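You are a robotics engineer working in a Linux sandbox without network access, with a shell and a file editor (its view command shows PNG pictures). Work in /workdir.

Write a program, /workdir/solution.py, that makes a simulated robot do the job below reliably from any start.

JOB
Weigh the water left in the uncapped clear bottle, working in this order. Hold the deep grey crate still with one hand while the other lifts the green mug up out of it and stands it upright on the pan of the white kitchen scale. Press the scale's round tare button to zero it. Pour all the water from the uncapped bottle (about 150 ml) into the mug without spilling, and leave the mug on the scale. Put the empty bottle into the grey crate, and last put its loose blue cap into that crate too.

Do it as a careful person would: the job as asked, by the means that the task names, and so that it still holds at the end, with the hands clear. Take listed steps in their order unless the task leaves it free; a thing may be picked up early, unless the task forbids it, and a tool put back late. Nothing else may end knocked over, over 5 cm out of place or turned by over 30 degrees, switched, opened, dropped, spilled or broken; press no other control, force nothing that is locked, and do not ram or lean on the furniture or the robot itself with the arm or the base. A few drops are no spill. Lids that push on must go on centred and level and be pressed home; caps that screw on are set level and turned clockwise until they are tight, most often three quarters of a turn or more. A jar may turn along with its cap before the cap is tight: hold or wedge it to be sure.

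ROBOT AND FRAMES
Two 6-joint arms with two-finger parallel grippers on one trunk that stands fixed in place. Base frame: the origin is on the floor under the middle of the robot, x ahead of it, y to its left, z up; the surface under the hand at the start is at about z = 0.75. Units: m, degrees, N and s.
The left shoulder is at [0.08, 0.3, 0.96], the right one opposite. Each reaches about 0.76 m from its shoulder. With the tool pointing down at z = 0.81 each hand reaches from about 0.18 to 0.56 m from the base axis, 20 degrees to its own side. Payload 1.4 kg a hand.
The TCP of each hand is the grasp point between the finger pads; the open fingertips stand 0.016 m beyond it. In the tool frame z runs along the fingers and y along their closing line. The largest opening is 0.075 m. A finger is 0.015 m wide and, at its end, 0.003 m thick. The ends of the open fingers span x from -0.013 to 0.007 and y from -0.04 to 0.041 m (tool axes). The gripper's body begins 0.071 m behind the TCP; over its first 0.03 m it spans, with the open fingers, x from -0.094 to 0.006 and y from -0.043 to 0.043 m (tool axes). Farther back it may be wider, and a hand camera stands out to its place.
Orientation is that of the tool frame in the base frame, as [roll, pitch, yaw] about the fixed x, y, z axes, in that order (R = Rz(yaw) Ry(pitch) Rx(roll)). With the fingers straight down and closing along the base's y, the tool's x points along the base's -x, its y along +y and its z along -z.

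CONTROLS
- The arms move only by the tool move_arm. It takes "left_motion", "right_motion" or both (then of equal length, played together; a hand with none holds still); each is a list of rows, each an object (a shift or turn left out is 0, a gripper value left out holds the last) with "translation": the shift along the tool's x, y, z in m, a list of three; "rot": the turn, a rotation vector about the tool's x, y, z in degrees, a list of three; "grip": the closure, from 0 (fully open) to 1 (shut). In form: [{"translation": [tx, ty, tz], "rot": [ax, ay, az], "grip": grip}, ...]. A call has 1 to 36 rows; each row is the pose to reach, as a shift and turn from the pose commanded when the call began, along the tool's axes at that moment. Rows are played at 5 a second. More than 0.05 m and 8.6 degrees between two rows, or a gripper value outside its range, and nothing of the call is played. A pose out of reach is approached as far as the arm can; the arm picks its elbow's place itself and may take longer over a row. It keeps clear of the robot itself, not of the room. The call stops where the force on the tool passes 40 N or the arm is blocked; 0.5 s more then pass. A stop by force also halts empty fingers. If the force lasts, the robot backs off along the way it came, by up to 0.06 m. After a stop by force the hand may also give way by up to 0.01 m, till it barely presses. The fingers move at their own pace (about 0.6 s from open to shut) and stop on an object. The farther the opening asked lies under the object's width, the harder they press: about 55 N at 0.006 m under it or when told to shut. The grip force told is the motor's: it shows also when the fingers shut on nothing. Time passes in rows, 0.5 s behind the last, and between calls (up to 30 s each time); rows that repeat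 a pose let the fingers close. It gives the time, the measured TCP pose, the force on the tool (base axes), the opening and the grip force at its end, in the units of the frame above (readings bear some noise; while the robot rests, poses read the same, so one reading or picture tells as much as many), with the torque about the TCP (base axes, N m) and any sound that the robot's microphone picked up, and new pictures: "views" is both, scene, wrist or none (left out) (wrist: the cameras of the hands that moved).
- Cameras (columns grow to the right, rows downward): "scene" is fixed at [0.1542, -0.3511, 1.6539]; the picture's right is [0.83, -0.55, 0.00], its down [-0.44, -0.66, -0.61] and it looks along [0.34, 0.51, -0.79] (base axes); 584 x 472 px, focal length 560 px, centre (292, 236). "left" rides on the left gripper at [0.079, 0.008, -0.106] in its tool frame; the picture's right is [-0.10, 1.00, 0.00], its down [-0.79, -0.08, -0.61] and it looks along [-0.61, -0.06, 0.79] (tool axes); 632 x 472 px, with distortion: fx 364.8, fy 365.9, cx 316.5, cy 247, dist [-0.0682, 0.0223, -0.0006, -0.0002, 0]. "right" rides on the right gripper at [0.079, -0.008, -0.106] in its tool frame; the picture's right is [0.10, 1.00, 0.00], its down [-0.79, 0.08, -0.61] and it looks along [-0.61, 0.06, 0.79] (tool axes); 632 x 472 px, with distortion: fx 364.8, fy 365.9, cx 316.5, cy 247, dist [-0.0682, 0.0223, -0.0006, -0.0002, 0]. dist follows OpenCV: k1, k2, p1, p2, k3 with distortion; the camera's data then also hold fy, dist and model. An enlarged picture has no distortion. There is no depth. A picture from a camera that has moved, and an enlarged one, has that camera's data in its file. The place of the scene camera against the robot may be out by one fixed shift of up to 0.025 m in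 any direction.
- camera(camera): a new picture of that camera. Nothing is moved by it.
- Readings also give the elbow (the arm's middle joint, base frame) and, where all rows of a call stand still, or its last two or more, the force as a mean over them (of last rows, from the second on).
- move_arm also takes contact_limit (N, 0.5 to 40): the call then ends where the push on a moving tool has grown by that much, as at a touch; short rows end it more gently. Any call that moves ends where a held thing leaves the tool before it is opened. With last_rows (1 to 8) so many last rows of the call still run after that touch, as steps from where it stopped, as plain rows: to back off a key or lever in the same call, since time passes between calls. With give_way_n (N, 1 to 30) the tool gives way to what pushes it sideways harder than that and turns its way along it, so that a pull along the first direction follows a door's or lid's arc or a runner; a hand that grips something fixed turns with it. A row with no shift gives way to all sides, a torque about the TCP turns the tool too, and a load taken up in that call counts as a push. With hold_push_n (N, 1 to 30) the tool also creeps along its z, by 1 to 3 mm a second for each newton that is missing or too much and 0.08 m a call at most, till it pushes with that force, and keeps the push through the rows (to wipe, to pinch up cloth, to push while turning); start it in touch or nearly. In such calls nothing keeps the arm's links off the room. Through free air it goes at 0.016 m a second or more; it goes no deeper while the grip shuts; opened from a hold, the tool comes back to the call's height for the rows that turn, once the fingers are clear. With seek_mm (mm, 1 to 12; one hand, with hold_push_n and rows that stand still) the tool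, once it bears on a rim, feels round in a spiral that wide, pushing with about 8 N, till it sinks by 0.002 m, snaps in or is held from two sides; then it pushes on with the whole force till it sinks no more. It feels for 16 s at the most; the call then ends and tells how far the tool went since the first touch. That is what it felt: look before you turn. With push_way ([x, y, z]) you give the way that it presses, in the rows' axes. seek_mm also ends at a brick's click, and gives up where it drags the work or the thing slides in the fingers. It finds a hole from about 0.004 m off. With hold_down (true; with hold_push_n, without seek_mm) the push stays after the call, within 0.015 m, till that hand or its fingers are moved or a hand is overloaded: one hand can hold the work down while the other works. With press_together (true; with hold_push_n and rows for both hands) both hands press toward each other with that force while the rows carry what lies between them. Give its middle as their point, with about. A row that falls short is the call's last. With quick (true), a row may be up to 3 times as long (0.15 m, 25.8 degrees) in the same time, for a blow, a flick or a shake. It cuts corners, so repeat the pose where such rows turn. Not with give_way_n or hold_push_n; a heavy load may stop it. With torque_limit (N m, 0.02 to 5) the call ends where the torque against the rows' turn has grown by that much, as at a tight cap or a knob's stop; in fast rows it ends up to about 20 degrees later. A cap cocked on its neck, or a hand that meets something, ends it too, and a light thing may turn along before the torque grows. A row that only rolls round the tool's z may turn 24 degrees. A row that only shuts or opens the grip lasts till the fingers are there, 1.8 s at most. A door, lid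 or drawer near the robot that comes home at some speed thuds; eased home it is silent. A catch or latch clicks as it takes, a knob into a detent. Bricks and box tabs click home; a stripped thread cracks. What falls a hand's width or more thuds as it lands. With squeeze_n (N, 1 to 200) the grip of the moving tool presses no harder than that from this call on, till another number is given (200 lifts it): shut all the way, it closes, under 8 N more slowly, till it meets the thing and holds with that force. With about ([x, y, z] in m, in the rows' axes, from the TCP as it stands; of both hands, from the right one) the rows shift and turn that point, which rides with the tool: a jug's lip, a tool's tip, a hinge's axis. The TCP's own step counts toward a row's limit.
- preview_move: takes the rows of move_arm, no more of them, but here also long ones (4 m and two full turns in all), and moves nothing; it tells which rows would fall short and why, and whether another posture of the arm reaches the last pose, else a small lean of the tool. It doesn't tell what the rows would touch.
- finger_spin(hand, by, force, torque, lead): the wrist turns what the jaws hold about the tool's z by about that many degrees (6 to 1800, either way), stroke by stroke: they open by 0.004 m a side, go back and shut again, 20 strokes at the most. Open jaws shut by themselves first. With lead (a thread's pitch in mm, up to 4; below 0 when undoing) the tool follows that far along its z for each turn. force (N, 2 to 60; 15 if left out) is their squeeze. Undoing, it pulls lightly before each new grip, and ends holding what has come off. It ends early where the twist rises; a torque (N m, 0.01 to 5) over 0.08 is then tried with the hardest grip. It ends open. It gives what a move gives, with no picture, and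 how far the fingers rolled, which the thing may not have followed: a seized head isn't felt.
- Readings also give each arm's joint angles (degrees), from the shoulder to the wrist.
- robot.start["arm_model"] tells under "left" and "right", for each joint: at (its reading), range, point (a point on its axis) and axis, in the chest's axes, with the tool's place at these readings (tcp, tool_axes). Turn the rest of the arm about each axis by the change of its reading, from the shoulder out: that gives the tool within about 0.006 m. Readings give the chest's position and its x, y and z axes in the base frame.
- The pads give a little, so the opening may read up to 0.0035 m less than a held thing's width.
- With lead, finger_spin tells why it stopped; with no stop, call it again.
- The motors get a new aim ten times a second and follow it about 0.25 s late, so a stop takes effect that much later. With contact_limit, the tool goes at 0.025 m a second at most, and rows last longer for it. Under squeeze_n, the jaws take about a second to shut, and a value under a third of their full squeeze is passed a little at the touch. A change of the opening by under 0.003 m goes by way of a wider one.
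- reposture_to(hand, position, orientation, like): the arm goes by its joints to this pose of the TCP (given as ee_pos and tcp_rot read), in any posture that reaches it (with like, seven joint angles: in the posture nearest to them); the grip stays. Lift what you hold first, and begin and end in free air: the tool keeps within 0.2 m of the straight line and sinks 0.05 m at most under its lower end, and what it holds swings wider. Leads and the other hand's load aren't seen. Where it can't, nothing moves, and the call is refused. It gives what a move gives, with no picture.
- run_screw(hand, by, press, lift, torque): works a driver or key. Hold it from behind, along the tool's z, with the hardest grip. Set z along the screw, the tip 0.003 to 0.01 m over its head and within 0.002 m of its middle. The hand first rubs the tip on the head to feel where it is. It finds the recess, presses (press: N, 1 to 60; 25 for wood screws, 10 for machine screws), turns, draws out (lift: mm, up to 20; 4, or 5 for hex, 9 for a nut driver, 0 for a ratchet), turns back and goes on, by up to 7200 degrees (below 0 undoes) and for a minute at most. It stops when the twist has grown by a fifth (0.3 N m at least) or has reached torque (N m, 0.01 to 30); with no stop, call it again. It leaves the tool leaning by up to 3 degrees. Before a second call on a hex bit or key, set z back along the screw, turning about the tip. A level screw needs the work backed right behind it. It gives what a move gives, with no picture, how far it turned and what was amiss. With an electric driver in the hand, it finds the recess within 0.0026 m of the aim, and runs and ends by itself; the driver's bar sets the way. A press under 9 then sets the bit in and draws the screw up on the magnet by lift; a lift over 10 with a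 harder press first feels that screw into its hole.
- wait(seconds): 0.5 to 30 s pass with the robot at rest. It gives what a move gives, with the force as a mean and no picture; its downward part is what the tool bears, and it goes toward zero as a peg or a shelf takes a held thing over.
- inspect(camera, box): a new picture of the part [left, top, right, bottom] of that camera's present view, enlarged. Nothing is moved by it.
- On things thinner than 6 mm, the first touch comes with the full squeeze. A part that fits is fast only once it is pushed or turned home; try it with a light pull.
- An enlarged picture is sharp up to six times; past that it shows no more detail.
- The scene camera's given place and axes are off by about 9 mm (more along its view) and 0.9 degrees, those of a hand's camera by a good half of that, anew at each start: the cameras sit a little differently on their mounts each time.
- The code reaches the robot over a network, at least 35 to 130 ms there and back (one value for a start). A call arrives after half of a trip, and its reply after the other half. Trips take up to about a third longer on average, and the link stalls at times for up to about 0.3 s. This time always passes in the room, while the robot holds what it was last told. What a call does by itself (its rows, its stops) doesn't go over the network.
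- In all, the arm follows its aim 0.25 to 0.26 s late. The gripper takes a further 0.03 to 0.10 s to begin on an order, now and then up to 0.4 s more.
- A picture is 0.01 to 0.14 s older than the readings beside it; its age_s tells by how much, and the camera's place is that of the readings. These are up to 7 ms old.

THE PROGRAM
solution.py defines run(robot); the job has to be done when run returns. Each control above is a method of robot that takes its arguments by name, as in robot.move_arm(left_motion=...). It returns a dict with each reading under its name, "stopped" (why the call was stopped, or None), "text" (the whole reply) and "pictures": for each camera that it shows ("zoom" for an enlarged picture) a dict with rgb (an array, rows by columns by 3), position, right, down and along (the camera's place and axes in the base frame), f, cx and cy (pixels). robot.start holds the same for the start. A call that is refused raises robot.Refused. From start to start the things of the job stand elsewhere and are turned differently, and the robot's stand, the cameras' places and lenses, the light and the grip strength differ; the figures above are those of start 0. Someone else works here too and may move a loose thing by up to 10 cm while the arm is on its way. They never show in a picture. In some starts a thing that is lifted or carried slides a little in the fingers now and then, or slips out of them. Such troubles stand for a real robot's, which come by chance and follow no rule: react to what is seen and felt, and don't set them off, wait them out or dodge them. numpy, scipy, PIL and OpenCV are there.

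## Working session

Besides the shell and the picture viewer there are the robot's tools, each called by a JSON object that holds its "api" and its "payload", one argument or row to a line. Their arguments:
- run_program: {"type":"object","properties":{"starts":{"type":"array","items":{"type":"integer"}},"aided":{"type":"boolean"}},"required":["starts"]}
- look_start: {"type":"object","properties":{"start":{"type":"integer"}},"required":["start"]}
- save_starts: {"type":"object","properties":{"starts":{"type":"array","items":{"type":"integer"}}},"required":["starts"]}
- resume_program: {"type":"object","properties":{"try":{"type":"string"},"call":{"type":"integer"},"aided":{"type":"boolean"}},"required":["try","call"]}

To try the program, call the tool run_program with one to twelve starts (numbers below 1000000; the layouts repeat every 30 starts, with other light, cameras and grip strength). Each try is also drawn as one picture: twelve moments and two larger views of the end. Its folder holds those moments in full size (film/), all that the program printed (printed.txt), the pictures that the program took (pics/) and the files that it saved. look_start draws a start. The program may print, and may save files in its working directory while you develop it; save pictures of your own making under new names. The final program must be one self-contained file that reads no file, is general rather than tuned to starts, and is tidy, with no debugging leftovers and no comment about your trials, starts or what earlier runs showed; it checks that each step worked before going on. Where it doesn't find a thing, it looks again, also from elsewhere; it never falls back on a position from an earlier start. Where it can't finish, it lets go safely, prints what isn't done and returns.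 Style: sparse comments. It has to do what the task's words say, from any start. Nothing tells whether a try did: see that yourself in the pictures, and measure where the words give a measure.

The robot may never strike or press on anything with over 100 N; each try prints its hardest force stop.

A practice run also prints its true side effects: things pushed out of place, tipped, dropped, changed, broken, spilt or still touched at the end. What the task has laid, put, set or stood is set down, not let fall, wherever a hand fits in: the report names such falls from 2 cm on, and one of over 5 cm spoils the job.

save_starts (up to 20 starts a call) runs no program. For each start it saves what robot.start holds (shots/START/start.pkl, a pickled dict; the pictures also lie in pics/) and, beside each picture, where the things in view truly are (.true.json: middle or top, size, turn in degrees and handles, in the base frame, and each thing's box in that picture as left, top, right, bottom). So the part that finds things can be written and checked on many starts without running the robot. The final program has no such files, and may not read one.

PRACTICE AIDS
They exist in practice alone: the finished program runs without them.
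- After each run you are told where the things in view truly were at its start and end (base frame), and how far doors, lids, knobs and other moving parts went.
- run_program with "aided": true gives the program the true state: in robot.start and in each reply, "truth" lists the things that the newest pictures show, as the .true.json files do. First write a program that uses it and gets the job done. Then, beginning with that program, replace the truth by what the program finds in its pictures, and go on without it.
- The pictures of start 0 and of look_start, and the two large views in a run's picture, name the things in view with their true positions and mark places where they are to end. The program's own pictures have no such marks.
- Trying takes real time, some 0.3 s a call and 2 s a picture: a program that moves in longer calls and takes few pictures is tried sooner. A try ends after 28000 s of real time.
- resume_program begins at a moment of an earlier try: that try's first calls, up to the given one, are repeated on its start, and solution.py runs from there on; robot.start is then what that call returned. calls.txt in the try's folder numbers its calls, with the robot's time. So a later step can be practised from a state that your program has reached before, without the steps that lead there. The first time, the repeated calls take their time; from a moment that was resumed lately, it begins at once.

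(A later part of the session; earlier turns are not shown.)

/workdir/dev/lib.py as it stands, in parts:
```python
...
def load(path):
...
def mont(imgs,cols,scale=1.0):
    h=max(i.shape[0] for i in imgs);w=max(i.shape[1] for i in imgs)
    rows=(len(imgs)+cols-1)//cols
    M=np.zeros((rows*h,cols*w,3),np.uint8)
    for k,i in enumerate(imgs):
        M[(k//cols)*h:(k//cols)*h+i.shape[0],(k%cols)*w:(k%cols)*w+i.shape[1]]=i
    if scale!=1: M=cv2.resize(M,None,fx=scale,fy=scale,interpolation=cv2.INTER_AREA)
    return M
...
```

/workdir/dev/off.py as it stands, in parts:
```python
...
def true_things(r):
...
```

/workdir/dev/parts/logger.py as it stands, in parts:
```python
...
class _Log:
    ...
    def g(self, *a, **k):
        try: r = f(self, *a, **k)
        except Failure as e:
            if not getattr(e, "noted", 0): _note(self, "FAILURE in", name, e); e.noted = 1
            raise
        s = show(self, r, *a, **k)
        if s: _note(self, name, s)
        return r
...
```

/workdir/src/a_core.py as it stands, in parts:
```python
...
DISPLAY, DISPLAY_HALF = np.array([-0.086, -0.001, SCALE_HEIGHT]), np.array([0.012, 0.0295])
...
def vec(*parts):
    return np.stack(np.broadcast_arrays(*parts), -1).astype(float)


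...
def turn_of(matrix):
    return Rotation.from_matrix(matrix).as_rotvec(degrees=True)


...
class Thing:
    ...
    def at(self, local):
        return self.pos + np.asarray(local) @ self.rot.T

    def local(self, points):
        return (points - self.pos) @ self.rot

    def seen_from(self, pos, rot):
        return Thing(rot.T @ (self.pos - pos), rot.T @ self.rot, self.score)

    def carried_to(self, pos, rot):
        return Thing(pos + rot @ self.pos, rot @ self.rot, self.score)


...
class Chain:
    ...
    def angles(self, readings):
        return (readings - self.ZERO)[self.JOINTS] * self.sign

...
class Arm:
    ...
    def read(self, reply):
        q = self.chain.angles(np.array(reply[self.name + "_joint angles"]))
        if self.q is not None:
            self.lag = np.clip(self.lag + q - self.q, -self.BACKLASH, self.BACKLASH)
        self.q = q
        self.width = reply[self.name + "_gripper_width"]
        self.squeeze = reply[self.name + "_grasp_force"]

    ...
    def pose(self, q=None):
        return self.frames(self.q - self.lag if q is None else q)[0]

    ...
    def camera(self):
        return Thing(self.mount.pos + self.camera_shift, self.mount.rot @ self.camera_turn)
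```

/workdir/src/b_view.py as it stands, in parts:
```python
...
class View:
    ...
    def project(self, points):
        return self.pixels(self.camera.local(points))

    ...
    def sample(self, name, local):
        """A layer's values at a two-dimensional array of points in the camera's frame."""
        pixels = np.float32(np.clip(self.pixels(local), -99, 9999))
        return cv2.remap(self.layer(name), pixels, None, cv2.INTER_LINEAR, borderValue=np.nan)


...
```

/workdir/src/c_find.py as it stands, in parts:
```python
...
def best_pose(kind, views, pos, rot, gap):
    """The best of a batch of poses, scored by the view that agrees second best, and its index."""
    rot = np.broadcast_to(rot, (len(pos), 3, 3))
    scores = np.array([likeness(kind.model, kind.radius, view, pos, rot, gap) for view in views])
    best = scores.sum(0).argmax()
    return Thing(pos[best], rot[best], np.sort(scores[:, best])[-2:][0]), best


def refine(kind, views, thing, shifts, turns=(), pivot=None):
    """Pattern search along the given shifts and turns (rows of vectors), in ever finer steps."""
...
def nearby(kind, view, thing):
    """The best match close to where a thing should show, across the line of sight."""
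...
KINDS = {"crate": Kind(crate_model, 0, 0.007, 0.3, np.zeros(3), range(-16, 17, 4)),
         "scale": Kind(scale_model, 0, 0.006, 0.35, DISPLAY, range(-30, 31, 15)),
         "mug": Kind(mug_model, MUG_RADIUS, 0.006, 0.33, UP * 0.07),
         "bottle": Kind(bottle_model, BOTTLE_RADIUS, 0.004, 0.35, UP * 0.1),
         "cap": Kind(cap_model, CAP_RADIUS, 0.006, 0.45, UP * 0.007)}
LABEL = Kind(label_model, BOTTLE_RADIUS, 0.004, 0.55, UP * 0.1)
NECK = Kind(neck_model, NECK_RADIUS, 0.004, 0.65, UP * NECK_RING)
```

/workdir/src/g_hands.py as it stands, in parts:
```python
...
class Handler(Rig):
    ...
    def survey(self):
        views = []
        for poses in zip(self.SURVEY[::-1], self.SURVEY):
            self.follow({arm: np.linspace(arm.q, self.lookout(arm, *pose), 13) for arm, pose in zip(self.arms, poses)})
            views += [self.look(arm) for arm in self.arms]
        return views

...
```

View /workdir/pics/m.png

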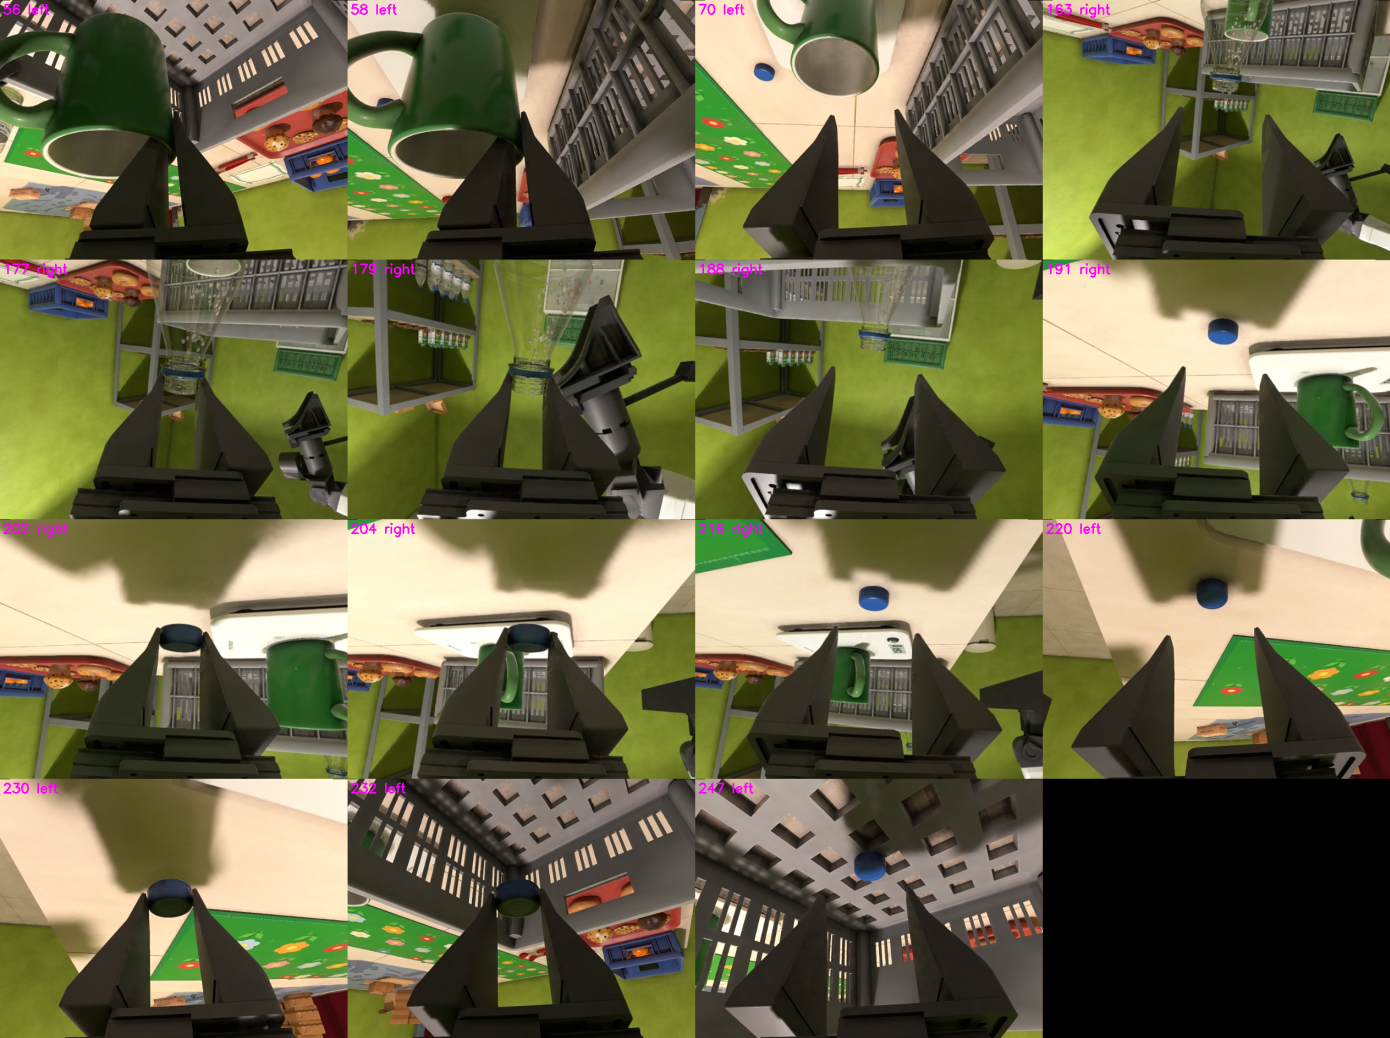

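```bash
cd /workdir && cat > dev/t13.py <<'EOF'
from dev.off import *
run=sys.argv[1];L,arms,V=survey(run)
NM={'mug':'mug','bottle':'water bottle','cap':'lid'}
V={v.i:v for v in V}
def fit(kind,v,th):
    pos,rot=v.hand
    return refine(kind,[v],th,rot.T*0.003,[rot[:,1]*4,np.cross(rot[:,1],th.rot[:,2])*4],th.local(pos))
for name,kind,g,ids in(('mug',KINDS['mug'],(47,54),(56,58)),('bottle',LABEL,(101,108),(110,150)),('bottle',NECK,(163,175),(177,179)),('cap',KINDS['cap'],(191,200),(202,204)),('cap',KINDS['cap'],(220,228),(230,232))):
    v0=V[g[0]];a=v0.arm;T=nearby(kind,v0,true_things(v0.reply)[name])
    q=a.chain.angles(np.array(L[g[1]][2][a.name+'_joint angles']));held=T.seen_from(*a.pose(q))
    for i in ids:
        v=V[i];th=held.carried_to(*v.hand);t=[t for t in v.reply['truth'] if t['name']==NM[name]][0];f=fit(kind,v,th)
        c={'mug':[.019,0,.0475],'bottle':[0,0,.1065],'cap':[0,0,.0065]}[name]
        print(name,i,'true tilt',t['tilt'],'| assumed lean %.1f'%th.lean,np.round((th.at(c)-t['centre'])*1000),'s%.2f'%best_pose(kind,[v],th.pos[None],th.rot,.0015)[0].score,'| fit lean %.1f'%f.lean,np.round((f.at(c)-t['centre'])*1000),'s%.2f'%f.score,'turn',np.round(v.hand[1].T@turn_of(f.rot@th.rot.T),1),'shift at tcp',np.round((f.at(th.local(v.hand[0]))-v.hand[0])@v.hand[1]*1000,1))
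for r in glob.glob('runs/00[34]*'):
    for n,k,rep in load(r):
        if n=='inspect': print(r,k,{a:(b.shape if a=='rgb' else b) for a,b in rep['pictures']['zoom'].items()});break
EOF
python -m dev.t13 runs/010_start0
```

```text
mug 56 true tilt 3 | assumed lean 1.8 [-2.  4. -1.] s0.11 | fit lean 2.9 [ 1. -6. -3.] s0.44 turn [ 2.2 -1.5 -1.1] shift at tcp [-5.6 -4.1  6.4]
mug 58 true tilt 2 | assumed lean 2.0 [-3.  1. -1.] s0.05 | fit lean 0.2 [ 6. -2. -3.] s0.38 turn [ 1.3 -1.5 -0.7] shift at tcp [-5.6 -3.8  5.6]
bottle 110 true tilt 2 | assumed lean 2.3 [0. 0. 1.] s0.38 | fit lean 2.0 [-1.  0.  1.] s0.43 turn [-0. -1. -0.] shift at tcp [-0.   0.8 -0.8]
bottle 150 true tilt 1 | assumed lean 0.8 [1. 0. 1.] s0.37 | fit lean 1.8 [-1.  0.  0.] s0.43 turn [ 0.2 -0.5 -1. ] shift at tcp [ 0.7  1.5 -1.1]
bottle 177 true tilt 0 | assumed lean 0.3 [-2.  0.  0.] s0.31 | fit lean 13.2 [-21. -18.  -1.] s0.64 turn [ 0.1 13.   0. ] shift at tcp [ 3.7  3.  -0.8]
bottle 179 true tilt 1 | assumed lean 0.8 [-1.  2.  1.] s0.32 | fit lean 1.2 [-6. -0. -1.] s0.61 turn [-0.2 -0.   0.5] shift at tcp [ 3.   3.  -2.3]
cap 202 true tilt 1 | assumed lean 1.0 [-1. -0.  0.] s0.23 | fit lean 3.8 [-2. -0. -1.] s0.36 turn [-1.9 -2.   1.7] shift at tcp [1.5 1.1 0.8]
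cap 204 true tilt 0 | assumed lean 0.6 [-1. -1.  2.] s0.23 | fit lean 16.5 [ 2. -3. -2.] s0.40 turn [ 3.9 15.  -3.9] shift at tcp [ 0.4 -2.2  2.2]
cap 230 true tilt 1 | assumed lean 1.1 [-1. -1.  2.] s0.20 | fit lean 27.5 [  2.  -2. -13.] s0.44 turn [-23.3   9.4  10.3] shift at tcp [ 2.2 -3.8 15.4]
cap 232 true tilt 1 | assumed lean 0.5 [-1.  0. -0.] s-0.12 | fit lean 6.5 [ -1.   9. -11.] s0.55 turn [-2.7  6.   1.3] shift at tcp [6.8 6.7 8.2]
runs/004_start13 {'camera': 'right', 'box': [160, 150, 280, 240]} {'position': array([ 0.2996, -0.309 ,  1.1296]), 'right': array([-0.097 ,  0.9952, -0.0149]), 'down': array([0.6553, 0.0752, 0.7517]), 'along': array([ 0.7492,  0.0632, -0.6594]), 'f': 1882.8, 'cx': 820.5, 'cy': 507.7, 'age_s': 0.042, 'rgb': (472, 632, 3)}
```

```bash
cd /workdir && python - <<'EOF'
from dev.off import *
I=[]
L,arms,V=survey('runs/010_start0')
for v in V:
    if v.i in (83,97,132,134,136,138,140,146):
        sc=nearby(KINDS['scale'],v,true_things(L[0][2])['scale'])
        r,c=np.meshgrid(np.linspace(.014,-.014,112),np.linspace(.032,-.032,256),indexing='ij')
        I.append(cv2.remap(v.rgb,np.float32(v.project(sc.at(DISPLAY+vec(r,c,0)))),None,cv2.INTER_CUBIC)[:,:,::-1])
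for font in (0,2):
    im=np.full((112,512,3),200,np.uint8);cv2.putText(im,'0123456789',(5,80),font,2.4,(0,0,0),9,cv2.LINE_AA);I+=[im[:,:256],im[:,256:]]
cv2.imwrite('pics/m.png',mont(I,4,1.2))
EOF
```

```text
(no output)
```

View /workdir/pics/m.png

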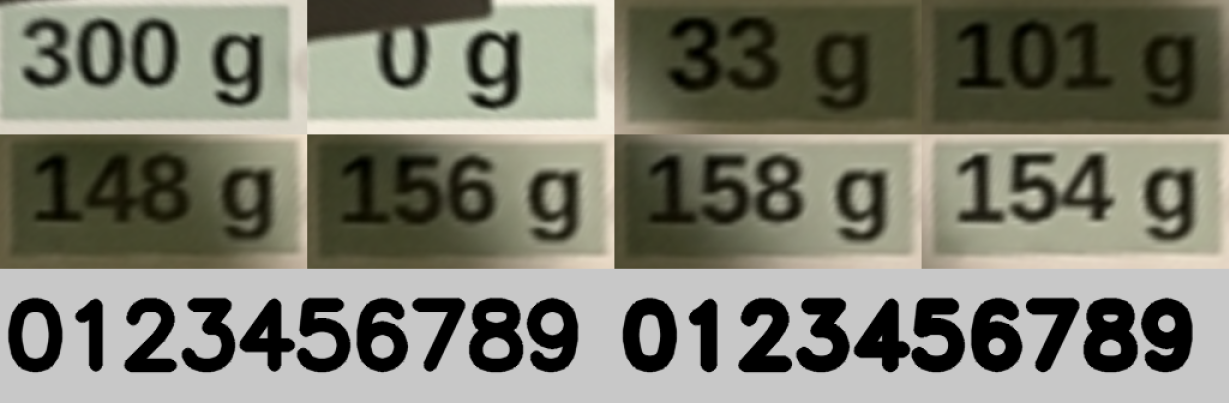

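```bash
cd /workdir && cat >> src/c_find.py <<'EOF'

DIGITS = np.array([[[mark == "#" for mark in part] for part in row.split()] for row in """\
.####. ..##.. .####. .####. ...##. .##### .####. ###### .####. .####.
##..## ####.. ##..## ##..## ..###. .#.... ##..## ....## ##..## ##..##
##..## ..##.. ....## ....## ..###. ##.... ##.... ...##. ##..## ##..##
##..## ..##.. ....## ...##. .#.##. #####. #####. ...##. .####. ##..##
##..## ..##.. ...##. ..###. .#.##. ##..## ##..## ..##.. .####. ##..##
##..## ..##.. ..##.. ....## #..##. ....## ##..## ..##.. ##..## .#####
##..## ..##.. .##... ....## ###### ....## ##..## .##... ##..## ....##
##..## ..##.. ##.... ##..## ...##. ##..## ##..## .##... ##..## ##..##
.####. ###### ###### .####. ...##. .####. .####. .##... .####. .####.""".splitlines()]).swapaxes(0, 1).reshape(10, -1)


def grams_shown(view, scale):
    """The number on the scale's display, or None if it can't be read."""
    up, left = np.meshgrid(np.linspace(1, -1, 96), np.linspace(1, -1, 236), indexing="ij")
    light = view.sample("light", view.camera.local(scale.at(DISPLAY + vec(up, left, 0) * [*DISPLAY_HALF, 0])))
    if np.isnan(light).any():
        return None
    ink = cv2.morphologyEx(light, cv2.MORPH_BLACKHAT, np.ones((25, 25), np.uint8))
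    dark = np.uint8(ink > 0.55 * cv2.dilate(ink, np.ones((61, 41), np.uint8)).clip(0.3))
    signs = sorted((x, y, w, h) for x, y, w, h, _ in cv2.connectedComponentsWithStats(dark)[2][1:] if h > 40 and w > 20)
    if len(signs) < 2 or signs[-1][1] < signs[-2][1] + 6:
        return None
    number = 0
    for x, y, w, h in signs[:-1]:
        sign = cv2.resize(np.float32(dark[y:y + h, x:x + w]), (6, 9), interpolation=cv2.INTER_AREA)
        agreement = np.corrcoef(sign.ravel(), DIGITS)[0, 1:]
        if agreement.max() < 0.65 or w > h:
            return None
        number = 10 * number + int(agreement.argmax())
    return number
EOF
python - <<'EOF'
from dev.off import *
import re
src=open('src/c_find.py').read()
exec(src[src.index('def grams_shown'):].replace("        if agreement.max() < 0.65","        print('   ',agreement.argmax(),np.round(np.sort(agreement)[-2:],2),np.argsort(agreement)[-2],w,h)\n        if agreement.max() < 0.65"))
L,arms,V=survey('runs/010_start0')
for v in V:
    if v.i in (83,97,130,132,134,136,138,140,146):
        sc=nearby(KINDS['scale'],v,true_things(L[0][2])['scale']);print(v.i,grams_shown(v,sc))
EOF
```

```text
83 None
97 None
    0 [0.59 0.77] 6 38 57
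130 0
    3 [0.62 0.93] 8 38 58
132 3
    1 [0.47 0.63] 4 24 52
134 None
    1 [0.29 0.83] 4 26 52
    4 [0.11 0.83] 0 38 52
    8 [0.61 0.88] 3 39 54
136 148
    1 [0.2  0.93] 7 30 53
    5 [0.56 0.7 ] 6 35 53
    6 [0.6  0.67] 5 34 52
138 156
    1 [0.19 0.93] 2 30 53
    5 [0.58 0.7 ] 6 34 53
    8 [0.7  0.87] 3 36 53
140 158
    1 [0.18 0.92] 2 31 54
    5 [0.52 0.64] 6 37 53
146 None
```

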